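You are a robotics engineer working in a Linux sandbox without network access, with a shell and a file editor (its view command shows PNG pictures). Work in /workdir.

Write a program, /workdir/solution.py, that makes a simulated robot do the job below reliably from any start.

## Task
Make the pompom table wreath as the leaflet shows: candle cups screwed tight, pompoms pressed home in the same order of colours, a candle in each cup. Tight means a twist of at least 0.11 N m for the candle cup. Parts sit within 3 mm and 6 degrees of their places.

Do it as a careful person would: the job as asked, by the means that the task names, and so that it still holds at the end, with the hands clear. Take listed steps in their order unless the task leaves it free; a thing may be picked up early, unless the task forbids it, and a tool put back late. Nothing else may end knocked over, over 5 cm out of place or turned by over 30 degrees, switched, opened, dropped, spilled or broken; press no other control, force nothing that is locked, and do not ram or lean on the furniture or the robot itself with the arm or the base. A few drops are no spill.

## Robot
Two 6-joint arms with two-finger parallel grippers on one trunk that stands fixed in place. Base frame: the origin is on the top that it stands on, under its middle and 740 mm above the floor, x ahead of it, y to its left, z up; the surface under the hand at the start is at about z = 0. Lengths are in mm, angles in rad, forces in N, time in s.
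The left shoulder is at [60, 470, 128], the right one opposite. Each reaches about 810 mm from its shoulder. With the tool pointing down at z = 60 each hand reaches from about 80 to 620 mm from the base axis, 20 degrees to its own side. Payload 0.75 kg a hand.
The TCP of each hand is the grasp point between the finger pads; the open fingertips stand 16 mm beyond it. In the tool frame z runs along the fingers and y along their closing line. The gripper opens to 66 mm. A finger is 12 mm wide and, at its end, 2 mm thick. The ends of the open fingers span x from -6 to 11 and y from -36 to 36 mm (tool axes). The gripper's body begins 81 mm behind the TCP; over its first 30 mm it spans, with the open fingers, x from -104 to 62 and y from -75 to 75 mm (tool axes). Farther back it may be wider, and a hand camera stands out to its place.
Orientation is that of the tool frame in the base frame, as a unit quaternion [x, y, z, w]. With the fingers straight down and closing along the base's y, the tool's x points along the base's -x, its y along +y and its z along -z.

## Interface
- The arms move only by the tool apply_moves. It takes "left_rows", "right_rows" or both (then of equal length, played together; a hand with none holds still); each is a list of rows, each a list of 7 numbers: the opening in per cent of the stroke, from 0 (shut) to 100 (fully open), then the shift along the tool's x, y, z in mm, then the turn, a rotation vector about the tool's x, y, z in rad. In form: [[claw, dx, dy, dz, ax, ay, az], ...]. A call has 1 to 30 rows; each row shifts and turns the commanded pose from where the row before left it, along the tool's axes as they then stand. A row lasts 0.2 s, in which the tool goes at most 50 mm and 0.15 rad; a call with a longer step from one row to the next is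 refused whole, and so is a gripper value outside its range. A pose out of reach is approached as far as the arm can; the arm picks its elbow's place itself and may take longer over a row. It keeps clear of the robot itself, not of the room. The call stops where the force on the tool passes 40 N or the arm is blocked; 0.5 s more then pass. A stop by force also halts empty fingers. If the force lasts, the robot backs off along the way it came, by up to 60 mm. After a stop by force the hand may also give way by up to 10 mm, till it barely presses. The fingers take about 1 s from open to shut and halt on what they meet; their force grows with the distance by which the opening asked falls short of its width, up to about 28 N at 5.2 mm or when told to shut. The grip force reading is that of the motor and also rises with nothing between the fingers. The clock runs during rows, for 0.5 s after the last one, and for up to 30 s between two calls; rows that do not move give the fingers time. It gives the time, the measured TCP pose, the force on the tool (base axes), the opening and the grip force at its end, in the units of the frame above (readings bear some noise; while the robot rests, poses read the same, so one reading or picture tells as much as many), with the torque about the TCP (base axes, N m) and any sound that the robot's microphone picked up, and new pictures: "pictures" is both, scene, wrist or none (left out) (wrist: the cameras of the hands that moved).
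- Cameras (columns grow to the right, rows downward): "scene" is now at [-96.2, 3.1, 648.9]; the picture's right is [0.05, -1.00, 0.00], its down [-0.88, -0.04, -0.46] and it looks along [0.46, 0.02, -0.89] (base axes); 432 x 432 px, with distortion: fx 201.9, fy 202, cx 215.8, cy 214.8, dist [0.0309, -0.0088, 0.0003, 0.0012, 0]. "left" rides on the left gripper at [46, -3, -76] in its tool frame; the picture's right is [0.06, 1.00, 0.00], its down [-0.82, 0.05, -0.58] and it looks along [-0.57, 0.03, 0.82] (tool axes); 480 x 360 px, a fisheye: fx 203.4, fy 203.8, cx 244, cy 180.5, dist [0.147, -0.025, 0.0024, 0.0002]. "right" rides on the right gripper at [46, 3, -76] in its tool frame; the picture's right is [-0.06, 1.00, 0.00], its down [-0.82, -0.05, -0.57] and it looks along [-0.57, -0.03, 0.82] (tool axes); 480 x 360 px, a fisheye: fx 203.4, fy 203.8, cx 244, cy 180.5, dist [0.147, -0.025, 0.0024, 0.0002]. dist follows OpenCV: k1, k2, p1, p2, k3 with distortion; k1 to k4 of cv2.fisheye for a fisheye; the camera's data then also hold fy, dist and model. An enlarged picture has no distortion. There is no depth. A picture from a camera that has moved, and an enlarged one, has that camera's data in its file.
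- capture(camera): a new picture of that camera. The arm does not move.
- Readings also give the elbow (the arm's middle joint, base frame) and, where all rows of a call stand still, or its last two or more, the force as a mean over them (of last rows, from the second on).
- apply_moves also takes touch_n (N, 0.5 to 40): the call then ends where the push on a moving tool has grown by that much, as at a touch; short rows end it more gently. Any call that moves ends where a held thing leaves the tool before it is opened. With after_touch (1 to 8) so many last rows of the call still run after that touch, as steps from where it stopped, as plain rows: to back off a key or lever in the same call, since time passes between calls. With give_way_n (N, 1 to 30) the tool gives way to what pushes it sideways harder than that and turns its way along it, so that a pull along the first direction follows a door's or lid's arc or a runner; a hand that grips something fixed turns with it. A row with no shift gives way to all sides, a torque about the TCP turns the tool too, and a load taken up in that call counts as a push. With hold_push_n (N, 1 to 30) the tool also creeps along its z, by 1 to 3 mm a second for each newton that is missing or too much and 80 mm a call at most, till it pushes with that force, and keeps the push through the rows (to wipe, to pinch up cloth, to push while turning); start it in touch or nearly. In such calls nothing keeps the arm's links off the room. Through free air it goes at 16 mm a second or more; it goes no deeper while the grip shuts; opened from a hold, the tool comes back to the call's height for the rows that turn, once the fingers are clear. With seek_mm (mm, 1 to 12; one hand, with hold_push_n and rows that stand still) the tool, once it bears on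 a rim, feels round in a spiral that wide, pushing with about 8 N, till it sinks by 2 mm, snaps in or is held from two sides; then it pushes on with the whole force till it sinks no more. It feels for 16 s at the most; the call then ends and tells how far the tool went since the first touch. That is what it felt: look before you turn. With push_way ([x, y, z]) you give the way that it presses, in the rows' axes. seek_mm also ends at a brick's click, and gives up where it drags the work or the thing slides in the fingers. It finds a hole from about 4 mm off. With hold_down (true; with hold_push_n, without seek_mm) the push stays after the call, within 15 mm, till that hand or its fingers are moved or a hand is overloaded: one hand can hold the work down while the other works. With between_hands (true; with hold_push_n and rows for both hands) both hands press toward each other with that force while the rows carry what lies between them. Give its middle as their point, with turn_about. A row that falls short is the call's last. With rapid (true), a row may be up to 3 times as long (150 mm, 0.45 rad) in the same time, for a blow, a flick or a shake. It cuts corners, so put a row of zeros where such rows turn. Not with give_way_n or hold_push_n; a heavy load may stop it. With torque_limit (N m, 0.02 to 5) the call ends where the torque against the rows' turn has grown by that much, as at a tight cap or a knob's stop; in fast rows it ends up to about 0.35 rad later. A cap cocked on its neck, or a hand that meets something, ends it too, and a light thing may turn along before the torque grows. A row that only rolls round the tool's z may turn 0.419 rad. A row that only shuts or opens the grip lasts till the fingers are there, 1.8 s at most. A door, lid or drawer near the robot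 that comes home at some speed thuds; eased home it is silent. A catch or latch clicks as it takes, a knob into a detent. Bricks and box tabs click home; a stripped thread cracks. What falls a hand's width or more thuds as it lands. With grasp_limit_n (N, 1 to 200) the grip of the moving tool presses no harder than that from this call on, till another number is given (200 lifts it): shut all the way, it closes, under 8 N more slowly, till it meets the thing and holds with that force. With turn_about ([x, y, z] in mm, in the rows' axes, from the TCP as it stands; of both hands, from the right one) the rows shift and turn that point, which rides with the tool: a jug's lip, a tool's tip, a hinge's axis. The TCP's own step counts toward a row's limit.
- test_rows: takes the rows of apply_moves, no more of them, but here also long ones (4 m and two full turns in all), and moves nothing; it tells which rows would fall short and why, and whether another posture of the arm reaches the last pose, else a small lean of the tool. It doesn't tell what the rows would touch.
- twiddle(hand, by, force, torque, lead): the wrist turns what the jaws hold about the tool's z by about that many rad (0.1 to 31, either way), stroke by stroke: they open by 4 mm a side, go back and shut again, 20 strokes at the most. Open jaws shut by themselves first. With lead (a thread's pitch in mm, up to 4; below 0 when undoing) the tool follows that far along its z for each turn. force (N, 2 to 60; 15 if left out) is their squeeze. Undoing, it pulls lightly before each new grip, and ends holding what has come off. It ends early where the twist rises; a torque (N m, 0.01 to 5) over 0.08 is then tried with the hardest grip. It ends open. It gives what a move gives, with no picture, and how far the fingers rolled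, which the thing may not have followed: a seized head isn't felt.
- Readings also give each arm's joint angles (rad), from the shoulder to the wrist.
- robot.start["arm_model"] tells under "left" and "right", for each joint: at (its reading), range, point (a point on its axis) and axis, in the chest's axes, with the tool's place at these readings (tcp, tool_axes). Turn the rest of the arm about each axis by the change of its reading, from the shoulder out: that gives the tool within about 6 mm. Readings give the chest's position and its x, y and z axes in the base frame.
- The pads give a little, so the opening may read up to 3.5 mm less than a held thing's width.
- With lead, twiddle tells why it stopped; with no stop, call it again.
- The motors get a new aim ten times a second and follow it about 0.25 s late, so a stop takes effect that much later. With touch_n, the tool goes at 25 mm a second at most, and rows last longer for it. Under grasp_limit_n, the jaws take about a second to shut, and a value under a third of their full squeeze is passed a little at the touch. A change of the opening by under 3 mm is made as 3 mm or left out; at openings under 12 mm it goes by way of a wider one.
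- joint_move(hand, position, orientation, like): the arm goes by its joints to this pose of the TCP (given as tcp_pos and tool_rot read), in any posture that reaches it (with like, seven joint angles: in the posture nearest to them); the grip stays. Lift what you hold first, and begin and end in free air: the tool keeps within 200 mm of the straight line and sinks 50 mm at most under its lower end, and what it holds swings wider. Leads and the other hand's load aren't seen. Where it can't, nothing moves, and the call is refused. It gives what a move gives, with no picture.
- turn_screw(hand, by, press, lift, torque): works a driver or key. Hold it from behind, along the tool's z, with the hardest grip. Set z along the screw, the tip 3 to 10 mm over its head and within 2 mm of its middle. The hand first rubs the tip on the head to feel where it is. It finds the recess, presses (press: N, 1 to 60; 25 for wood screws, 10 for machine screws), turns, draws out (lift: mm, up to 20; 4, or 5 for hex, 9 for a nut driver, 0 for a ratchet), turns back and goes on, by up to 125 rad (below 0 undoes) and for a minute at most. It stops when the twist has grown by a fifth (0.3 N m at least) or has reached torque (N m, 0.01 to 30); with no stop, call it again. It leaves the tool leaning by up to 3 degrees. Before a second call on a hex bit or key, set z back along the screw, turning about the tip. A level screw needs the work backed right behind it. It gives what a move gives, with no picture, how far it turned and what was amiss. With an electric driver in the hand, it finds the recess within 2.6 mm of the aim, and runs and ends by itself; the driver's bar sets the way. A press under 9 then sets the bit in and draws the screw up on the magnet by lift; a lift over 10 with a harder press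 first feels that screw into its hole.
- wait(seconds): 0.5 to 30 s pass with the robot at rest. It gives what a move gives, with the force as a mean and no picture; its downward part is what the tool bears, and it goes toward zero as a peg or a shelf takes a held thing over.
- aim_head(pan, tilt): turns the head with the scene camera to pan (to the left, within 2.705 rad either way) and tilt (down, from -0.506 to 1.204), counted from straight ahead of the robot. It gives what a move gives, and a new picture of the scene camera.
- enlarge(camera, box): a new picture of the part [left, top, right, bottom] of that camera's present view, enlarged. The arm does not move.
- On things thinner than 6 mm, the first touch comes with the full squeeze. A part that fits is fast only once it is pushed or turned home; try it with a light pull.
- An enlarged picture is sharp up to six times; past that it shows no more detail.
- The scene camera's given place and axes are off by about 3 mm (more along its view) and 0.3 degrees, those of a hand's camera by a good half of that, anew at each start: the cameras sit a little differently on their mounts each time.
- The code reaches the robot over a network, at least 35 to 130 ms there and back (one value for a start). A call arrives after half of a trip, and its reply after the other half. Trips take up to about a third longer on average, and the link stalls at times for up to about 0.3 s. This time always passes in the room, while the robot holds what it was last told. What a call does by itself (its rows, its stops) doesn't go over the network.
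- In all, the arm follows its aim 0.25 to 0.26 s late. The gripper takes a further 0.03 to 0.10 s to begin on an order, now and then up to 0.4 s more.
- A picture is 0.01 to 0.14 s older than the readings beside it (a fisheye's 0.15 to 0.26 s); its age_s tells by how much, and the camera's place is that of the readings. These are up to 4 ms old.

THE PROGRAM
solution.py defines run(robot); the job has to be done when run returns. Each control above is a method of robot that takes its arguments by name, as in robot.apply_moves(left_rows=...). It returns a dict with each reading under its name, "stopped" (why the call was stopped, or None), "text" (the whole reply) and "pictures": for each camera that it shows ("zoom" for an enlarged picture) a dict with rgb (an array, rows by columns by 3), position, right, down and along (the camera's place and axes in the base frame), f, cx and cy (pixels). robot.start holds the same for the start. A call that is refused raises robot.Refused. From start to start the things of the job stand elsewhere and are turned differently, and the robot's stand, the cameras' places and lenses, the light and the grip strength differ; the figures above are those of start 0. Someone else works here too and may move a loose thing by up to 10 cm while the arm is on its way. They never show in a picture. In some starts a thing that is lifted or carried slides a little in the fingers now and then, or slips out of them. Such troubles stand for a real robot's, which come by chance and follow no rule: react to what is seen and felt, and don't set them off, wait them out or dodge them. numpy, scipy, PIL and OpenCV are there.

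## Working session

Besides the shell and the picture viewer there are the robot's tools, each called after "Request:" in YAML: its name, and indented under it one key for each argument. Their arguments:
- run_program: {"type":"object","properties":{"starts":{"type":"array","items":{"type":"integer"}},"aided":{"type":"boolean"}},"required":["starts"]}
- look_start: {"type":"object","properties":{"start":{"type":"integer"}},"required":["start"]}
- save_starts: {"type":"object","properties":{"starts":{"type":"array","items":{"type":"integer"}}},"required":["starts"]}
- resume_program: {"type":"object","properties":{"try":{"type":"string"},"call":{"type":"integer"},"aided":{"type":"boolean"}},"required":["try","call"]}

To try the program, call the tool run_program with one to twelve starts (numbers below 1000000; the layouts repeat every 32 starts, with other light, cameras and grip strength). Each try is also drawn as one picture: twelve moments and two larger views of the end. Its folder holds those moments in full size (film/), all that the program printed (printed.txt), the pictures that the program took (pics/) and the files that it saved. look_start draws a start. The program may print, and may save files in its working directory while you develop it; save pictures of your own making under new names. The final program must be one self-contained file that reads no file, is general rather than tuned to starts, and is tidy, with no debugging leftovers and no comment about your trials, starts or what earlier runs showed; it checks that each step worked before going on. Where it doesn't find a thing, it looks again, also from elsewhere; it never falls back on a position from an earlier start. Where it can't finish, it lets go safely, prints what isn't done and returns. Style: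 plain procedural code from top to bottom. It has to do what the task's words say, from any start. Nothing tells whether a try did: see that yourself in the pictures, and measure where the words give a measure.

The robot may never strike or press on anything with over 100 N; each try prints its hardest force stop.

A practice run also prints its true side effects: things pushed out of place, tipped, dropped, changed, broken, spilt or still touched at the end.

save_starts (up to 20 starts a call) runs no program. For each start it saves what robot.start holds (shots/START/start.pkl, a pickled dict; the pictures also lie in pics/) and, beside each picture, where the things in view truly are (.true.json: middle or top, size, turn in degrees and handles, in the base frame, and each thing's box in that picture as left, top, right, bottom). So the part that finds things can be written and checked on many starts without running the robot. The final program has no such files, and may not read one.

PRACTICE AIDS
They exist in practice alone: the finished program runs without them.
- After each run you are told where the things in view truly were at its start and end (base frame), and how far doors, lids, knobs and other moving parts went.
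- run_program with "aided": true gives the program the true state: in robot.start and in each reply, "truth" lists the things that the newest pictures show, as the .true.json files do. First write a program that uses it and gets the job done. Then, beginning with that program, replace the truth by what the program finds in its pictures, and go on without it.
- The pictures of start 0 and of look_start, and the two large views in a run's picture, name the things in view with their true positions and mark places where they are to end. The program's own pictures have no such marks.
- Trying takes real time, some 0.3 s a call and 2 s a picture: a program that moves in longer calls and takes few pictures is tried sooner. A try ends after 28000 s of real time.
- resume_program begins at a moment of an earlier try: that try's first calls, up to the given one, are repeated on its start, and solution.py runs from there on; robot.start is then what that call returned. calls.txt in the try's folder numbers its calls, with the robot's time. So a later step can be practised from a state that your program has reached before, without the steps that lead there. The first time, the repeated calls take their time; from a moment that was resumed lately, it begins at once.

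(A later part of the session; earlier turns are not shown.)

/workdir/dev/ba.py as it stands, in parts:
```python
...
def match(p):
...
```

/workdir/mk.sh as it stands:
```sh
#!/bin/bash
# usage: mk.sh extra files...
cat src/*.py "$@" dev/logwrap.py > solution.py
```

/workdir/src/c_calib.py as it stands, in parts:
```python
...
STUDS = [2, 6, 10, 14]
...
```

View /workdir/v/m.png

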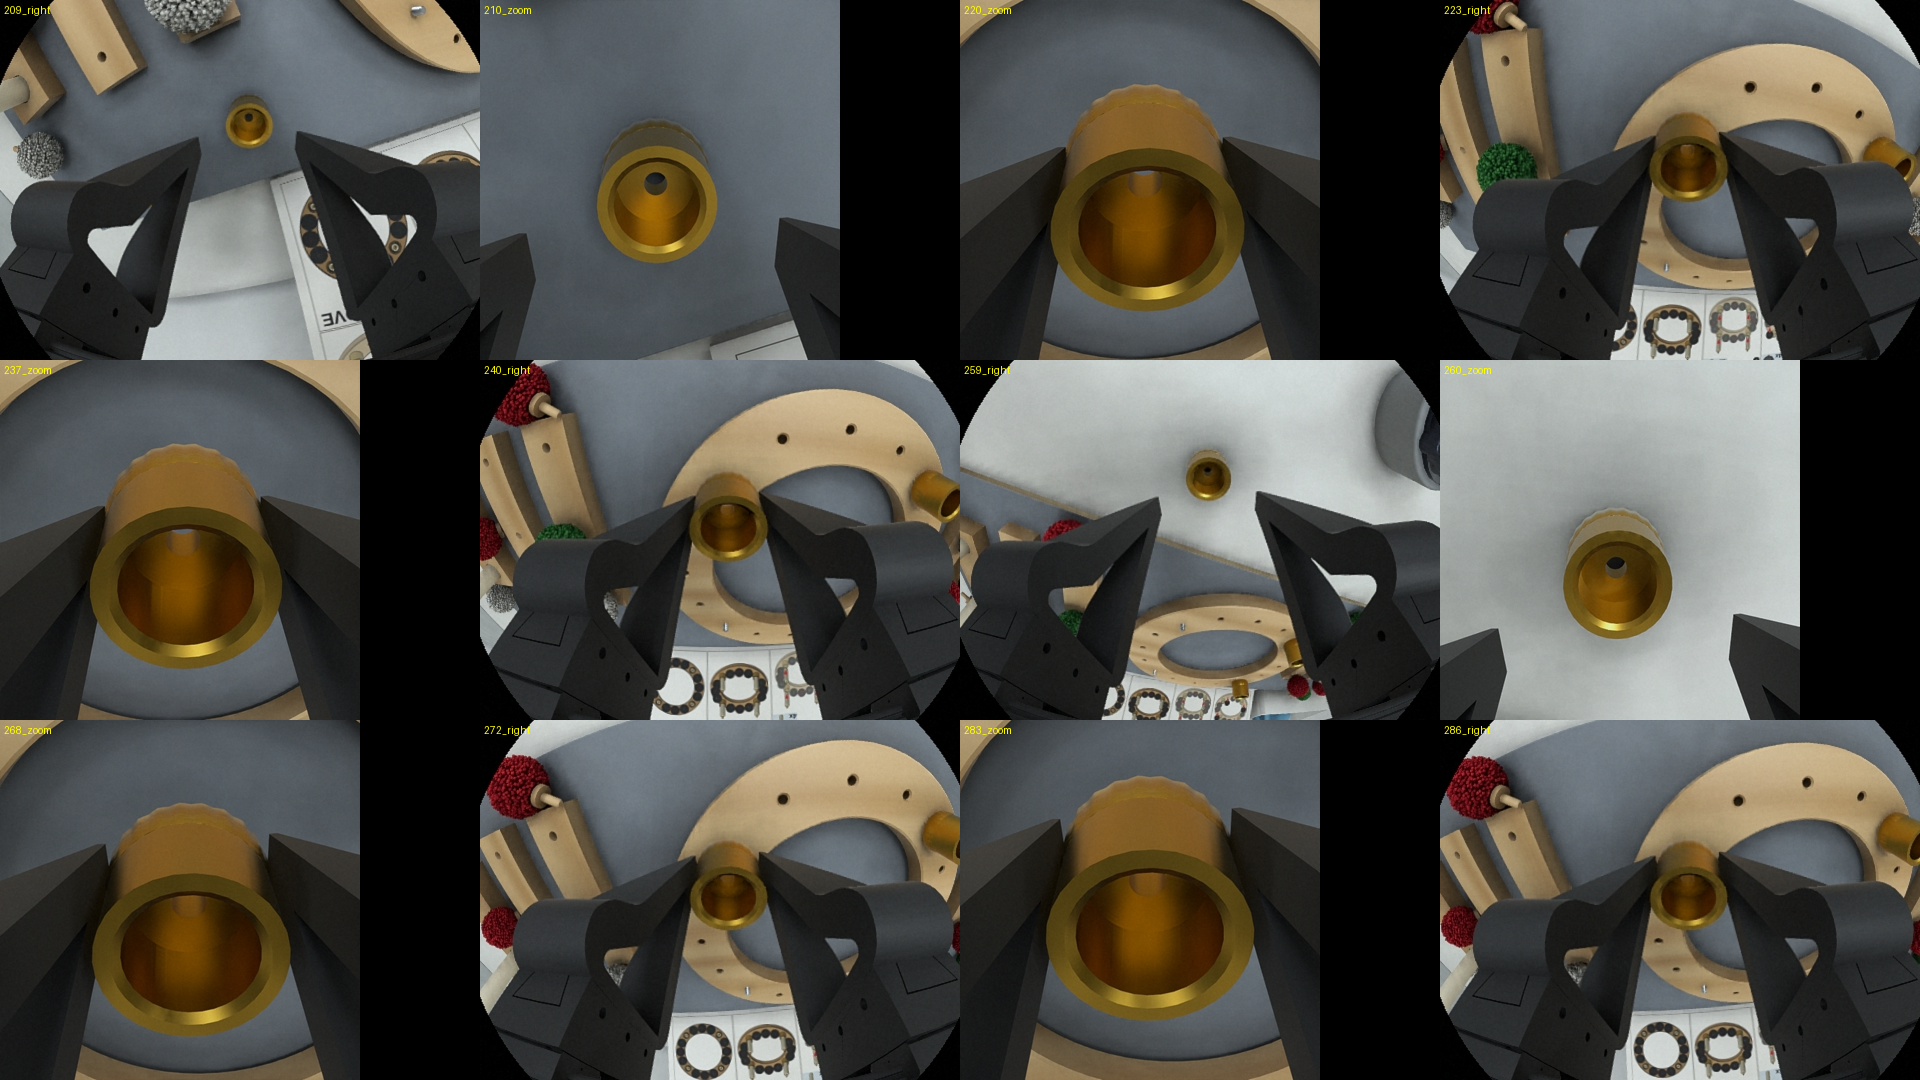

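```bash
cd /workdir && cat dev/logwrap.py dev/mode_all.py | head -120; cat > dev/mode_cups.py <<'EOF'
DEV_CAP = 2500
def DEV_TODO(f, key):
    return [("cup", p) for p in STUDS]
EOF
./mk.sh dev/mode_cups.py; sed -n '/^def learn_from/,$p' src/c_calib.py
```

```text
import pickle as _pk, time as _tm, traceback as _tb
class _Log:
    def __init__(s, robot):
        s.r = robot; s.start = robot.start; s.Refused = robot.Refused; s.n = 0; s.truth = robot.start.get('truth') or []
        s.f = open('log.pkl', 'wb'); s.t0 = _tm.time(); s._put('start', {}, robot.start)
    def _put(s, name, kw, r):
        d = {k: v for k, v in r.items() if k != 'pictures'}
        d['pictures'] = {c: {a: b for a, b in p.items() if a != 'rgb'} for c, p in r.get('pictures', {}).items()}
        _pk.dump((s.n, name, kw, d, _tm.time() - s.t0), s.f); s.f.flush()
    def __getattr__(s, name):
        def call(**kw):
            if _tm.time() - s.t0 > DEV_CAP: raise TimeoutError('cap')
            try:
                r = getattr(s.r, name)(**kw)
            except s.Refused as e:
                s.n += 1; s._put(name, kw, {'refused': str(e)}); raise
            s.n += 1; s._put(name, kw, r)
            if r.get('truth'): s.truth = r['truth']
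            return r
        return call
_txt = None
def dbg(*a):
    global _txt
    if _txt is None: _txt = open('dbg.txt', 'w')
    import numpy as _np
    a = [_np.round(x, 2).tolist() if isinstance(x, _np.ndarray) else round(float(x), 3) if isinstance(x, (float, _np.floating)) else x for x in a]
    print(f'[{_L.n}]', *a, file=_txt, flush=True)
_kf = None
def keep(tag, *items):
    global _kf
    if _kf is None: _kf = open('keep.pkl', 'wb')
    out = []
    for x in items:
        if isinstance(x, dict): x = {k: v for k, v in x.items() if k not in ('rgb', 'covered')}
        elif hasattr(x, 'arms'): x = dict(origin=x.origin, yaw=x.yaw, ring=x.ring, things=x.things, placed=list(x.placed))
        out.append(x)
    _pk.dump((_L.n, tag, out), _kf); _kf.flush()
def describe(world, t):
    c = to_board(world, t.centre); T = np.degrees(np.arccos(np.clip(-t.axis[2], -1, 1)))
    return f"{t.kind[:3]}({c[0]:.1f},{c[1]:.1f},{c[2]:.1f}" + (f" T{T:.0f}/{np.degrees(np.arctan2(t.axis[1], t.axis[0])):.0f}" if T > 1 else "") + f" c{t.clarity:.1f})"
def true_near(world, p):
    if not _L.start.get('truth'): return ''
    cy = max(t['centre'][1] for t in _L.start['truth'] if 'battery' in t['name']) - 365
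    c = to_board(world, p)
    ts = [(np.array(t['centre']) - [384, cy, 0], t) for t in _L.truth]
    q, t = min(ts, key=lambda x: norm(x[0] - c))
    return f"TRUE({q[0]:.0f},{q[1]:.0f},{q[2]:.0f} T{t['tilt']}/{t['yaw']+90:.0f})" if norm(q - c) < 30 else ''
def dev_steps(world):
    global _W, STEPS_TODO
    _W = world
    import os
    key = tuple(round(x) for x in _L.start['right_tcp_pos'] + _L.start['left_tcp_pos'])
    todo = DEV_TODO(_L.start['pictures']['scene']['f'], key)
    if todo:
        global parts_left
        parts_left = lambda world: [(k, p) for k, p in todo if (k, p) not in world.done]
    return os.getcwd(), key, todo
def dev_give_up(world, part):
    dbg("GIVE UP", part); world.done.add(part); return True
_run = run
def run(robot):
    global _L
    _L = _Log(robot)
    try:
        _run(_L)
    except Exception:
        dbg(_tb.format_exc()); print(_tb.format_exc()[-40:])
    dbg('real time', _tm.time() - _L.t0, len(_W.placed))
    print(len(_W.placed))
DEV_CAP = 4500
def DEV_TODO(f, key):
    return None
def learn_from(world, arm, picture):
    """Refine the arm's error model and the ring's place on the holes in a hand picture; gives the true view."""
    view = hand_view(arm, picture)
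    model = all_holes(world, world.ring)
    model[[HOLES.index(place) for _, place in world.placed if place in HOLES]] = 1e4
    rough = np.trace(arm.spread[ZEROS, ZEROS]) > 0.1 * (ERROR_SPREAD[ZEROS] ** 2).sum()
    pixels = find_holes(view, world.origin, (200, 350))
    seen = at_height(view, pixels, RING_TOP - 2)
    if rough:
        pairs = rough_pairs(seen, model)
    else:
        gaps = norm(seen[:, None, :2] - model[:, :2])
        pairs = np.c_[np.arange(len(seen)), gaps.argmin(1)][gaps.min(1) < 12]
    view["holes"] = {}
    if len(pairs):
        def predict(both):
            return project(hand_view(arm, picture, both[3:]), all_holes(world, both[:3])[pairs[:, 1]])

        both, spread, misses = fit_errors(predict, np.r_[world.ring, arm.error],
                                          block_diag(world.ring_spread, arm.spread), pixels[pairs[:, 0]], 0.3)
        if np.median(misses) < 0.8:
            world.ring, world.ring_spread, arm.error, arm.spread = both[:3], spread[:3, :3], both[3:], spread[3:, 3:]
            view = hand_view(arm, picture)
            view["holes"] = {int(j): pixels[i] for (i, j), miss in zip(pairs, misses) if miss < 2}
        dbg("learn", arm.hand, len(pixels), len(pairs), np.median(misses), misses.max(), "pre", norm(seen[pairs[:, 0], :2] - model[pairs[:, 1], :2]).mean(), 'ring', world.ring * [1, 1, 57.3])
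    return view


def ring_touched(world):
    world.ring_spread = world.ring_spread + np.diag([2.0, 2.0, 0.015]) ** 2


def look(world, arm):
    take_reading(arm, arm.robot.wait(seconds=0.5))
    view = learn_from(world, arm, arm.robot.capture(camera=arm.hand)["pictures"][arm.hand])
    keep("look", view)
    return view


def zoom(robot, camera, view, points):
    """An enlarged picture of the part of a camera's view that holds these points."""
    pixels, size = project(view, points), np.array(view["rgb"].shape[1::-1])
    half = np.clip(np.ptp(pixels, axis=0).max() / 2 + 6, 36, size.min() / 2)
    middle = np.clip((pixels.min(0) + pixels.max(0)) / 2, half, size - half)
    box = np.round(np.r_[middle - half, middle + half]).astype(int).tolist()
    return robot.enlarge(camera=camera, box=box)["pictures"]["zoom"]


def zoom_hand(arm, points):
    view = hand_view(arm, zoom(arm.robot, arm.hand, hand_view(arm, arm.lens), points))
    keep("zoom", view)
    return view


def scene_view(world, picture, error=None):
    error = world.scene_error if error is None else error
    return dict(picture, frame=turn(error[:3]) @ given_frame(picture), eye=np.array(picture["position"]) + error[3:])


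def zoom_scene(world, points):
    view = scene_view(world, zoom(world.robot, "scene", world.scene, points))
    keep("scene", view)
    return view


def find_board(world):
    """Find the ring in the scene picture, take the board's axes from its holes and true up the scene camera."""
    world.scene_error = np.zeros(6)
    picture = world.robot.capture(camera="scene")["pictures"]["scene"]
    world.scene = scene_view(world, picture)
    step = 4.0
    grid = plan_grid((400, 0), (400, 600), step, RING_TOP)
    plan = sample(picture["rgb"], project(world.scene, grid)).astype(np.float32) + 8
    radius = step * np.hypot(*np.mgrid[-42:43, -42:43])
    band = ((radius > RING_INNER) & (radius < RING_OUTER)).astype(np.float32)
    beside = ((radius > RING_INNER - 35) & (radius < RING_OUTER + 18)) * (1 - band)
    score = cv2.filter2D(np.log(plan[..., 0] / plan[..., 2]), -1, band / band.sum() - beside / beside.sum())
    world.origin, world.yaw = grid[np.unravel_index(score.argmax(), score.shape)] * [1, 1, 0], 0.0
    close = zoom_scene(world, on_board(world, PLACES * [1.15, 1.15, 1]))
    seen = at_height(close, find_holes(close, world.origin, (150, 150)), RING_TOP)[:, :2]
    seen = seen[np.abs(norm(seen - world.origin[:2]) - RING_RADIUS) < 12]
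    if len(seen) < 7:
        return False
    world.origin[:2] = np.linalg.lstsq(np.c_[2 * seen, np.ones(len(seen))], (seen ** 2).sum(1), rcond=None)[0][:2]
    angles = np.arctan2(*(seen - world.origin[:2]).T[::-1])
    rough = np.angle(np.exp(4j * angles).sum()) / 4
    world.yaw = rough + np.angle(np.exp(16j * (angles - rough)).sum()) / 16
    world.ring, world.ring_spread = np.r_[world.origin[:2], world.yaw], np.diag([0.2, 0.2, 0.001]) ** 2
    model = all_holes(world, world.ring)
    views = [close] + [zoom_scene(world, on_board(world, RACK_HOLES[part])) for part in (slice(6), slice(6, 12))]
    points, directions = [], []
    for view in views:
        pixels = find_holes(view, world.origin, (150, 320))
        gaps = norm(at_height(view, pixels, RING_TOP - 2)[:, None, :2] - model[:, :2])
        points += list(model[gaps.argmin(1)][gaps.min(1) < 9])
        directions += list(rays(view, pixels)[gaps.min(1) < 9])
    pixels = project(close, close["eye"] + np.array(directions))
    spread = np.diag(np.array([0.006] * 3 + [5.0] * 3) ** 2)
    world.scene_error, _, misses = fit_errors(lambda error: project(scene_view(world, close, error), points),
                                              np.zeros(6), spread, pixels, 0.4)
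    world.scene = scene_view(world, picture)
    dbg("board", world.origin, world.yaw, len(points), np.median(misses), misses.max(), world.scene_error * [57, 57, 57, 1, 1, 1])
    return np.median(misses) < 1.2
```

Request:
run_program:
  starts: [1027,1029,1028]
  aided: true

```text
start 1027: the program ran to its end; ended at 799 s after 485 calls; force stops 0; side effects: none; picture: runs/029_start1027/film.png
truly, at the start (base frame, mm): battery candle middle [294.0, 335.0, 72.0], turned -90.0 degrees; battery candle middle [394.0, 335.0, 72.0], turned -90.0 degrees; battery candle middle [294.0, -395.0, 72.0], turned -90.0 degrees; battery candle middle [394.0, -395.0, 72.0], turned -90.0 degrees; candle cup middle [451.0, 328.0, 25.0], turned 106.0 degrees; candle cup middle [514.0, 147.0, 25.0], turned -124.0 degrees; candle cup middle [504.0, -235.0, 25.0], turned -90.0 degrees; candle cup middle [533.0, -330.0, 25.0], turned 142.0 degrees; wreath pompom middle [526.0, 288.0, 31.0], turned -137.0 degrees; wreath pompom middle [262.0, -445.0, 31.0], turned 1.0 degrees; wreath pompom middle [228.0, 153.0, 30.0], turned 19.0 degrees; wreath pompom middle [344.0, -235.0, 42.0], turned -90.0 degrees; wreath pompom middle [419.0, 175.0, 42.0], turned -90.0 degrees; wreath pompom middle [338.0, -348.0, 35.0], turned 166.0 degrees; wreath pompom middle [419.0, 250.0, 42.0], turned -90.0 degrees; wreath pompom middle [233.0, -238.0, 30.0], turned -35.0 degrees
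truly, at the end (base frame, mm): battery candle middle [294.0, 335.0, 72.0], turned -90.0 degrees; battery candle middle [394.0, 335.0, 72.0], turned -90.0 degrees; battery candle middle [294.0, -395.0, 72.0], turned -90.0 degrees; battery candle middle [394.0, -395.0, 72.0], turned -90.0 degrees; candle cup middle [291.0, 55.0, 47.0], turned 63.0 degrees; candle cup middle [458.0, 61.0, 47.0], turned -118.0 degrees; candle cup middle [464.0, -106.0, 47.0], turned 9.0 degrees; candle cup middle [533.0, -330.0, 25.0], turned 142.0 degrees; wreath pompom middle [526.0, 287.0, 31.0], turned -137.0 degrees; wreath pompom middle [263.0, -445.0, 31.0], turned 1.0 degrees; wreath pompom middle [227.0, 153.0, 30.0], turned 19.0 degrees; wreath pompom middle [344.0, -235.0, 42.0], turned -90.0 degrees; wreath pompom middle [419.0, 175.0, 42.0], turned -90.0 degrees; wreath pompom middle [338.0, -348.0, 35.0], turned 165.0 degrees; wreath pompom middle [419.0, 250.0, 42.0], turned -90.0 degrees; wreath pompom middle [233.0, -238.0, 30.0], turned -34.0 degrees
The wreath is done.
3

start 1029: the program ran to its end; ended at 508 s after 343 calls; force stops 0; side effects: none; picture: runs/029_start1029/film.png
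truly, at the start (base frame, mm): battery candle middle [294.0, 385.0, 72.0], turned -90.0 degrees; battery candle middle [394.0, 385.0, 72.0], turned -90.0 degrees; battery candle middle [294.0, -345.0, 72.0], turned -90.0 degrees; battery candle middle [394.0, -345.0, 72.0], turned -90.0 degrees; candle cup middle [474.0, 438.0, 25.0], turned -1.0 degrees; candle cup middle [483.0, 204.0, 25.0], turned -102.0 degrees; candle cup middle [504.0, -185.0, 25.0], turned -90.0 degrees; candle cup middle [505.0, -370.0, 25.0], turned -23.0 degrees; wreath pompom middle [527.0, 281.0, 31.0], turned -173.0 degrees; wreath pompom middle [261.0, -413.0, 31.0], turned -45.0 degrees; wreath pompom middle [269.0, 225.0, 42.0], turned -90.0 degrees; wreath pompom middle [344.0, -185.0, 42.0], turned -90.0 degrees; wreath pompom middle [419.0, 225.0, 42.0], turned -90.0 degrees; wreath pompom middle [437.0, -488.0, 18.0], turned 147.0 degrees; wreath pompom middle [439.0, 354.0, 30.0], turned 169.0 degrees; wreath pompom middle [269.0, -185.0, 42.0], turned -90.0 degrees
truly, at the end (base frame, mm): battery candle middle [294.0, 385.0, 72.0], turned -90.0 degrees; battery candle middle [394.0, 385.0, 72.0], turned -90.0 degrees; battery candle middle [294.0, -345.0, 72.0], turned -90.0 degrees; battery candle middle [394.0, -345.0, 72.0], turned -90.0 degrees; candle cup middle [466.0, 103.0, 47.0], turned -25.0 degrees; candle cup middle [299.0, 104.0, 47.0], turned -118.0 degrees; candle cup middle [298.0, -63.0, 47.0], turned -60.0 degrees; candle cup middle [465.0, -64.0, 47.0], turned 11.0 degrees; wreath pompom middle [527.0, 280.0, 31.0], turned -173.0 degrees; wreath pompom middle [260.0, -413.0, 31.0], turned -45.0 degrees; wreath pompom middle [269.0, 225.0, 42.0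], turned -90.0 degrees; wreath pompom middle [344.0, -185.0, 42.0], turned -90.0 degrees; wreath pompom middle [419.0, 225.0, 42.0], turned -90.0 degrees; wreath pompom middle [437.0, -488.0, 18.0], turned 147.0 degrees; wreath pompom middle [439.0, 354.0, 30.0], turned 169.0 degrees; wreath pompom middle [269.0, -185.0, 42.0], turned -90.0 degrees
Taking stock again: the arm finds no way to a pose
The wreath is done.
4

start 1028: the program ran to its end; ended at 510 s after 336 calls; force stops 0; side effects: none; picture: runs/029_start1028/film.png
truly, at the start (base frame, mm): battery candle middle [294.0, 385.0, 72.0], turned -90.0 degrees; battery candle middle [394.0, 385.0, 72.0], turned -90.0 degrees; battery candle middle [294.0, -345.0, 72.0], turned -90.0 degrees; battery candle middle [394.0, -345.0, 72.0], turned -90.0 degrees; candle cup middle [527.0, 332.0, 25.0], turned 66.0 degrees; candle cup middle [509.0, 234.0, 25.0], turned -47.0 degrees; candle cup middle [485.0, -194.0, 25.0], turned -58.0 degrees; candle cup middle [561.0, -343.0, 25.0], turned -121.0 degrees; wreath pompom middle [479.0, 407.0, 30.0], turned 84.0 degrees; wreath pompom middle [269.0, -260.0, 42.0], turned -90.0 degrees; wreath pompom middle [269.0, 225.0, 42.0], turned -90.0 degrees; wreath pompom middle [344.0, -185.0, 42.0], turned -90.0 degrees; wreath pompom middle [419.0, 225.0, 42.0], turned -90.0 degrees; wreath pompom middle [280.0, -402.0, 30.0], turned -148.0 degrees; wreath pompom middle [363.0, 522.0, 18.0], turned 171.0 degrees; wreath pompom middle [206.0, -143.0, 30.0], turned 126.0 degrees
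truly, at the end (base frame, mm): battery candle middle [294.0, 385.0, 72.0], turned -90.0 degrees; battery candle middle [394.0, 385.0, 72.0], turned -90.0 degrees; battery candle middle [294.0, -345.0, 72.0], turned -90.0 degrees; battery candle middle [394.0, -345.0, 72.0], turned -90.0 degrees; candle cup middle [304.0, 101.0, 47.0], turned 86.0 degrees; candle cup middle [470.0, 93.0, 47.0], turned -45.0 degrees; candle cup middle [296.0, -66.0, 47.0], turned -27.0 degrees; candle cup middle [463.0, -74.0, 47.0], turned -135.0 degrees; wreath pompom middle [486.0, 417.0, 31.0], turned 56.0 degrees; wreath pompom middle [269.0, -260.0, 42.0], turned -90.0 degrees; wreath pompom middle [269.0, 225.0, 42.0], turned -90.0 degrees; wreath pompom middle [344.0, -185.0, 42.0], turned -90.0 degrees; wreath pompom middle [419.0, 225.0, 42.0], turned -90.0 degrees; wreath pompom middle [268.0, -403.0, 31.0], turned -178.0 degrees; wreath pompom middle [363.0, 522.0, 18.0], turned 171.0 degrees; wreath pompom middle [120.0, -258.0, 18.0], turned -175.0 degrees
Taking stock again: stopped in row 1 (left hand): the held thing left the tool; the commanded pose is now the measured one
The wreath is done.
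4
```

```bash
cd /workdir; grep -n "board\|DELIVER\|mouth\|feel\|load cup\|FASTENED\|learn\|REST\|axis\|GIVE" runs/029_start1027/dbg.txt | cut -d: -f2- | cut -c1-190 | head -90
```

```text
[8] board [377.92, -25.75, 0.0] 0.004 25 0.404 0.979 [-0.11, -0.24, -0.02, -6.12, 1.52, 1.44]
[23] learn right 12 11 0.146 0.26 pre 11.434 ring [377.23, -26.37, 0.35]
[26] learn right 14 13 0.153 0.286 pre 4.966 ring [377.77, -25.88, 0.17]
[29] learn right 10 10 0.13 0.289 pre 0.498 ring [377.79, -25.9, 0.17]
[32] learn right 8 8 0.19 0.34 pre 1.46 ring [377.72, -26.05, 0.2]
[35] learn right 12 12 0.116 0.296 pre 2.286 ring [377.59, -25.79, 0.24]
[39] learn left 11 11 0.151 0.332 pre 4.102 ring [377.65, -25.82, 0.22]
[42] learn left 13 12 0.175 0.366 pre 6.663 ring [377.72, -25.75, 0.21]
[45] learn left 8 8 0.21 0.4 pre 3.287 ring [377.72, -25.72, 0.21]
[48] learn left 8 8 0.177 0.21 pre 1.893 ring [377.75, -25.71, 0.21]
[51] learn left 11 10 0.153 0.286 pre 1.648 ring [377.76, -25.81, 0.2]
[55] learn left 4 4 0.125 0.301 pre 1.443 ring [377.78, -25.83, 0.2]
[62] learn left 5 5 0.193 0.264 pre 1.845 ring [374.07, -21.18, 2.45]
[65] learn left 3 3 0.136 0.204 pre 2.17 ring [373.96, -21.36, 2.46]
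[74] load cup 0.992 [-0.05, 0.0, 6.52] [-1.55, 0.35, 2.78]
[74]   axis 0.992 0.0 0.0 -1.171 -0.0
[74] DELIVER left cup 2 0.858
[77] learn left 2 2 0.048 0.057 pre 0.54 ring [373.97, -21.22, 2.48]
[77] mouth [0.0, 0.0, 10.0] cup(76.1,92.4,76.7 c0.0) TRUE(75,93,77 T1/-27) [-0.98, 0.18]
[82] feel [0.19, 0.24, -2.58] [0.3, -0.7, 1.8]
[83] feel [-0.13, 1.62, -5.7]
[117] learn left 8 7 0.202 0.331 pre 2.115 ring [373.57, -19.35, 3.26]
[117] FASTENED cup 2 True 175.9
[126] REST 0.547 cup(-251.8,276.8,15.7 c0.0)
[134] learn left 2 2 0.241 0.243 pre 3.219 ring [373.83, -19.37, 3.26]
[144] load cup 1.0 [-0.16, -0.0, 6.05] [-0.13, 0.27, 4.78]
[144]   axis 1.0 0.0 0.0 -0.583 -0.0
[144] DELIVER left cup 6 0.327
[147] learn left 4 4 0.156 0.374 pre 1.683 ring [373.72, -19.42, 3.22]
[147] mouth [0.0, 0.0, 10.0] cup(-89.5,85.5,74.4 c0.0) TRUE(-91,86,75 T0/152) [-0.84, 0.54]
[150] feel [0.07, 0.41, -4.89] [0.5, -1.6, 0.9]
[180] learn left 5 5 0.264 0.81 pre 0.692 ring [373.34, -18.8, 3.33]
[180] FASTENED cup 6 True 278.8
[184] learn right 1 1 0.187 0.187 pre 2.977 ring [373.34, -18.8, 3.33]
[193] load cup 0.969 [0.58, -0.0, 6.86] [-0.01, 0.18, 4.15]
[193]   axis 0.969 0.0 0.0 -1.572 -0.0
[193] DELIVER right cup 10 0.439
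[196] learn right 7 7 0.184 0.371 pre 1.737 ring [373.1, -19.68, 3.32]
[196] mouth [0.0, 0.0, 10.0] cup(-81.7,-79.5,77.5 c0.0) TRUE(-83,-79,78 T1/23) [-1.0, -0.08]
[201] feel [0.41, -0.7, -4.17] [0.2, 1.7, 1.1]
[202] feel [0.89, -1.27, -3.23]
[203] feel [0.39, -0.35, -3.25]
[204] feel [0.58, -0.74, -3.36]
[208] load cup 0.968 [-0.01, 0.18, 4.15] [-0.18, 0.35, 4.07]
[208]   axis 0.968 0.0 0.0 -1.708 -0.0
[208] DELIVER right cup 10 0.459
[211] learn right 9 9 0.21 0.489 pre 1.159 ring [373.12, -19.92, 3.31]
[211] mouth [0.0, 0.0, 10.0] cup(-82.1,-79.8,76.3 c0.0) TRUE(-83,-79,77 T1/16) [-1.0, 0.05]
[216] feel [-0.2, -0.48, -2.49] [-0.2, 0.4, 3.8]
[217] feel [-0.54, -2.89, -1.72]
[218] feel [0.08, -2.97, -1.73]
[219] feel [0.76, -1.03, -3.25]
[221] REST 0.458 cup(-253.4,-123.2,15.7 c0.0)
[229] learn right 4 4 0.238 0.375 pre 2.474 ring [372.1, -21.64, 3.59]
[238] load cup 0.968 [-0.65, -0.0, 6.63] [-2.24, 0.35, 8.18]
[238]   axis 0.968 0.0 0.0 -1.85 0.0
[238] DELIVER right cup 10 0.293
[241] learn right 10 9 0.197 0.408 pre 2.157 ring [373.14, -20.28, 3.29]
[241] mouth [0.0, 0.0, 10.0] cup(-81.0,-84.0,75.7 c0.0) TRUE(-82,-83,77 T0/15) [-1.0, 0.05]
[245] feel [0.08, -0.79, -2.65] [1.2, 1.4, 3.6]
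[246] feel [-1.33, -2.07, -1.84]
[247] feel [0.42, -1.64, -2.37]
[248] feel [0.19, -0.87, -3.24]
[252] load cup 0.971 [-2.24, 0.35, 8.18] [-2.2, 0.38, 8.26]
[252]   axis 0.971 0.0 0.0 -1.895 -0.0
[252] DELIVER right cup 10 0.286
[255] learn right 9 9 0.133 0.491 pre 1.0 ring [372.71, -20.44, 3.14]
[255] mouth [0.0, 0.0, 10.0] cup(-82.6,-79.3,76.2 c0.0) TRUE(-84,-79,77 T0/15) [-1.0, 0.05]
[258] feel [0.36, -0.02, -3.29] [0.9, -1.2, 3.3]
[259] feel [0.44, -1.47, -2.49]
[260] feel [0.19, -0.86, -2.42]
[261] feel [0.82, -0.93, -2.86]
[263] REST 0.33 cup(-253.4,-123.2,15.7 c0.0)
[271] learn right 4 4 0.194 0.252 pre 1.911 ring [371.68, -21.63, 3.49]
[279] load cup 0.953 [0.41, -0.0, 5.48] [-1.91, 0.34, 5.68]
[279]   axis 0.953 0.0 0.0 -1.653 -0.0
[279] DELIVER right cup 10 0.29
[282] learn right 9 9 0.22 0.699 pre 2.213 ring [372.58, -20.68, 3.14]
[282] mouth [0.0, 0.0, 10.0] cup(-82.7,-81.6,76.7 c0.0) TRUE(-84,-81,77 T0/14) [-1.0, 0.05]
[287] feel [1.08, -0.2, -4.07] [0.6, 1.2, 0.7]
[288] feel [-0.48, -0.87, -1.95]
[289] feel [0.16, -2.31, -1.53]
[290] feel [0.71, -0.39, -3.01]
[294] load cup 0.96 [-1.91, 0.34, 5.68] [-2.24, 0.31, 6.18]
[294]   axis 0.96 0.0 0.0 -2.148 0.0
[294] DELIVER right cup 10 0.288
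[297] learn right 9 9 0.198 0.435 pre 1.614 ring [372.61, -20.41, 3.18]
[297] mouth [0.0, 0.0, 10.0] cup(-82.2,-80.2,76.1 c0.0) TRUE(-83,-80,77 T1/14) [-1.0, 0.05]
[300] feel [1.02, -0.6, -4.48] [0.8, 2.0, 1.2]
[301] feel [0.16, -1.87, -2.49]
```

```bash
cd /workdir && grep "DELIVER\|feel\|FASTENED\|GIVE\| in \|close" runs/029_start1027/dbg.txt | cut -c1-130 | sed -n '1,30p'; echo ...; grep "DELIVER\|feel\|FASTENED\|GIVE\| in \|mouth" runs/029_start1027/dbg.txt | cut -c1-130 | tail -22; cat dev/util.py | head -50
```

```text
[69] close [0.12, 0.19, -0.02] [1.45, -1.09, 2.02, -2.82, -2.06, -4.58]
[74] DELIVER left cup 2 0.858
[79] close [1.04, 0.94, 2.55] [1.7, 8.15, -7.06, 2.07, 4.31, 2.18]
[80] close [-0.81, 0.45, 0.65] [-0.04, -3.75, 9.32, -0.95, -12.34, 0.44]
[81] close [0.66, -0.16, -0.56] [0.97, 0.8, -3.42, -0.74, 5.75, 0.83]
[82] feel [0.19, 0.24, -2.58] [0.3, -0.7, 1.8]
[83] feel [-0.13, 1.62, -5.7]
[87] close [-0.55, 0.38, 2.19] [-0.35, 3.39, 0.87, 0.42, -5.52, -2.13]
[88] close [0.9, -0.86, -2.98] [0.42, -0.53, -8.94, -0.94, 15.99, -0.86]
[89] close [-1.03, 1.45, -3.17] [-0.29, -3.9, -3.15, 2.28, -3.93, -2.2]
[94] close [0.2, -0.77, 1.95] [0.71, 1.78, 3.12, -3.9, -0.67, 3.7]
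[95] close [0.11, 1.02, 0.47] [1.29, 1.94, -2.13, 0.39, -1.66, 1.48]
[96] close [-0.56, -1.3, -1.32] [-2.51, -4.52, 4.19, 0.66, -0.24, -5.66]
[101] close [-0.2, -0.65, 0.4] [-1.68, 0.01, 1.33, 1.87, 0.15, -1.39]
[117] FASTENED cup 2 True 175.9
[123] close [1.17, 0.18, 1.18] [2.28, -0.94, 5.83, -2.09, -4.67, 0.65]
[137] close [-0.29, -0.38, 2.2] [-0.11, 7.95, 1.48, -2.47, -6.07, 3.03]
[138] close [0.59, 0.93, -1.45] [0.44, -2.47, -4.06, 5.05, 6.1, -3.85]
[139] close [-0.35, -0.66, 0.45] [1.07, 0.49, 1.56, -5.35, -0.94, 2.37]
[144] DELIVER left cup 6 0.327
[149] close [0.44, -0.15, 0.49] [-0.08, 2.15, -1.86, 1.71, 3.47, 0.65]
[150] feel [0.07, 0.41, -4.89] [0.5, -1.6, 0.9]
[151] in [0.43, 0.08, -7.48] [0.0, 0.0, 0.0]
[155] close [-0.52, 1.6, -1.0] [1.7, -4.39, 3.94, -2.53, -12.68, 3.25]
[156] close [0.01, 0.21, -0.83] [-1.5, 1.56, -5.6, 4.46, 7.16, -6.39]
[161] close [0.43, 0.07, 0.49] [1.56, -0.53, 2.67, -1.74, -3.16, 5.68]
[166] close [-0.94, 0.09, 0.15] [-2.93, 0.66, -0.58, 3.33, -2.06, -4.35]
[180] FASTENED cup 6 True 278.8
[188] close [-0.74, -0.41, -0.36] [-0.34, 0.39, -2.0, 0.83, -1.23, 2.73]
[193] DELIVER right cup 10 0.439
...
[384] feel [-0.48, -0.21, -2.99] [1.1, -0.2, 3.6]
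[385] feel [-1.58, -3.08, -2.15]
[386] feel [0.23, 0.23, -3.43]
[387] feel [1.06, -2.21, -2.14]
[405] DELIVER right cup 10 0.288
[408] mouth [0.0, 0.0, 10.0] cup(-84.9,-81.0,76.3 c0.0) TRUE(-86,-80,77 T0/12) [-1.0, 0.05]
[413] feel [-0.16, -0.47, -2.79] [-0.8, 0.0, 1.5]
[414] feel [-0.78, -0.18, -2.3]
[415] feel [-2.04, -1.15, -2.06]
[416] feel [-0.72, 0.48, -2.59]
[420] DELIVER right cup 10 0.289
[423] mouth [0.0, 0.0, 10.0] cup(-83.6,-79.3,77.0 c0.0) TRUE(-85,-78,78 T1/12) [-1.0, 0.05]
[426] feel [1.04, -0.82, -3.08] [1.2, 1.2, 1.2]
[427] feel [-0.05, -1.03, -2.6]
[428] feel [-0.22, -0.75, -2.68]
[429] feel [0.22, -0.85, -2.84]
[447] GIVE UP ('cup', 10)
[449] DELIVER right cup 14 0.153
[452] mouth [0.0, 0.0, 10.0] cup(82.1,-75.2,75.7 c0.0) TRUE(82,-75,76 T1/94) [-0.18, -0.98]
[456] feel [-0.38, 0.46, -2.98] [-2.4, -3.1, 5.5]
[457] feel [-0.64, -0.43, -7.45]
[484] FASTENED cup 14 True 795.2
import pickle, glob, json, numpy as np, cv2
from PIL import Image
def lastrun(k=1): return sorted(glob.glob('/workdir/runs/*/'))[-k]
def rundir(n): return glob.glob(f'/workdir/runs/{n:03d}_*/')[0]
def loadlog(d):
    out=[]; f=open(d+'log.pkl','rb')
    while True:
        try: out.append(pickle.load(f))
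        except EOFError: return out
def pic(d,n,c):
    p=json.load(open(f'{d}pics/{n:03d}_{c}.json'))
    p={k:(np.array(v) if isinstance(v,list) else v) for k,v in p.items()}
    p['rgb']=np.array(Image.open(f'{d}pics/{n:03d}_{c}.png').convert('RGB'))
    return p
def montage(ims,cols,path='/workdir/v/m.png',size=None,labels=None):
    ims=[np.asarray(i) for i in ims]
    ims=[np.dstack([i]*3) if i.ndim==2 else i for i in ims]
    if size: ims=[cv2.resize(i,size,interpolation=cv2.INTER_AREA if i.shape[1]>size[0] else cv2.INTER_CUBIC) for i in ims]
    h=max(i.shape[0] for i in ims); w=max(i.shape[1] for i in ims)
    W=np.zeros((h*((len(ims)+cols-1)//cols),w*cols,3),np.uint8)
    for k,i in enumerate(ims):
        i=np.ascontiguousarray(i).astype(np.uint8).copy()
        if labels: cv2.putText(i,str(labels[k]),(3,14),0,0.5,(255,255,0),1)
        W[(k//cols)*h:(k//cols)*h+i.shape[0],(k%cols)*w:(k%cols)*w+i.shape[1]]=i
    Image.fromarray(W).save(path)
class Run:
    def __init__(s,d):
        if not d.startswith('/'): d='/workdir/runs/'+d
        d=d.rstrip('/')+'/'; s.d=d; s.log=loadlog(d)
        pre=sorted({int(f.split('/')[-1].split('_')[0]) for f in glob.glob(d+'pics/*.png')})
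        withp=[e[0] for e in s.log if e[3].get('pictures')]
        s.pre=dict(zip(withp,pre)); s.by={e[0]:e for e in s.log}
        if len(withp)!=len(pre): print('picture count differs',len(withp),len(pre))
    def pic(s,n,c=None):
        ps=s.by[n][3]['pictures']; c=c or list(ps)[0]
        p=dict(ps[c]); p['rgb']=np.array(Image.open(glob.glob(f'{s.d}pics/{s.pre[n]:03d}_{c}.png')[0]).convert('RGB')); return p
    def pics(s,cam=None): return [(n,c) for n in s.pre for c in s.by[n][3]['pictures'] if cam is None or c==cam]
```

```bash
cd /workdir && python - <<'EOF'
import glob,re,numpy as np
first_in,first_rest,circ_rest,ins=[],[],[],[]
for d in sorted(glob.glob('runs/0[12][0-9]_*/dbg.txt')):
    if int(d[5:8])<19: continue
    L=open(d).read().splitlines(); cur=None
    for l in L+['DELIVER x']:
        if 'DELIVER' in l or 'FASTENED' in l or 'screw' in l:
            if cur:
                ok='screw' in l
                fe=[x for t,x in cur if t=='feel']
                if fe:
                    rest=fe[:-1] if ok else fe
                    if '1027' not in d: first_rest+=rest[:1]; circ_rest+=rest[1:]
                    if ok: first_in.append(fe[-1]); ins.append(cur[-1][1])
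            cur=[] if 'DELIVER' in l and ' cup ' in l else None
        elif cur is not None:
            m=re.match(r'\[\d+\] (feel|in) \[([^\]]*)\]',l)
            if m: cur.append((m[1],-float(m[2].split(',')[2])))
for n,a in (('first rest',first_rest),('circle rest',circ_rest),('feel when in',first_in),('final in',ins)):
    print(n,len(a),np.round(np.percentile(a,[0,5,25,50,75,95,100]),1))
EOF
grep -n "TROUBLE" -B14 -A8 runs/029_start1029/dbg.txt | cut -c1-220
```

```text
first rest 117 [1.4 2.1 2.5 2.9 3.4 4.1 4.5]
circle rest 144 [0.9 1.7 2.  2.6 3.4 4.2 5.2]
feel when in 131 [4.5 4.6 5.1 6.  7.  7.8 8.3]
final in 131 [5.5 5.7 6.7 7.2 7.6 8.1 8.6]
16-[51] calib left [-0.93, -0.22, -0.08, 1.95, -1.03, 0.06] [0.62, -2.38, -0.08] [-4.65, 4.5, -0.18]
17-[52] PICK right sil(-32.1,-429.5,30.2 T70/-4 c1.7) 4.089 40.0 0.389 0.0
18-[55] learn right 1 1 0.33 0.33 pre 8.993 ring [384.43, 25.34, 0.13]
19-[56] refine 0.852 sil(-32.1,-432.0,30.3 T141/74 c1.7) 
20-[56] PICK right sil(-32.1,-432.0,30.3 T141/74 c1.7) 9.363 120.0 -0.199 0.0
21-[59] learn right 1 1 0.208 0.208 pre 4.659 ring [384.43, 25.34, 0.13]
22-[60] refine 0.943 sil(-32.1,-429.6,30.2 T142/82 c1.7) 
23-[63] close [0.23, -0.11, 1.14] [3.05, 2.36, 0.89, -3.74, -4.69, 1.68]
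24-[64] grip 41.2 120.0 [-0.23, 0.11, -1.13]
25-[65] lifted [-0.85, -0.16, 28.53]
26-[66] REST 2.007 sil(-260.3,-275.2,22.0 T68/-141 c0.0)
27-[66] way -21.48
28-[67] way -21.477
29-[68] way -21.475
30:[69] TROUBLE the arm finds no way to a pose
31-[83] ring match 11.977 [383.7, 25.85, 0.0] [384.43, 25.34, 0.0]
32-[92] survey [0, 0, 0, 1, 0] can(-90.0,365.0,59.0 c3.0) can(10.0,365.0,59.0 c3.0) can(-90.0,-365.0,59.0 c3.0) can(10.0,-365.0,59.0 c3.0) gre(-117.1,-427.3,30.4 T89/-133 c2.0) gre(-39.6,-205.5,49.7 c2.0) red(-114.9,-205
33-[92] REST 1.407 sil(-260.3,-275.2,22.0 T68/-141 c0.0)
34-[92] way -11.506
35-[98] way -13.091
36-[100] PICK left cup(89.1,418.3,24.0 c2.2) 0.0 0.0 0.0 0.0
37-[104] refine 0.98 cup(89.3,418.5,24.0 c2.6) TRUE(90,418,25 T0/89)
38-[106] close [0.6, -1.06, 0.21] [-1.52, -0.05, 0.91, -2.09, 1.66, 0.15]
```

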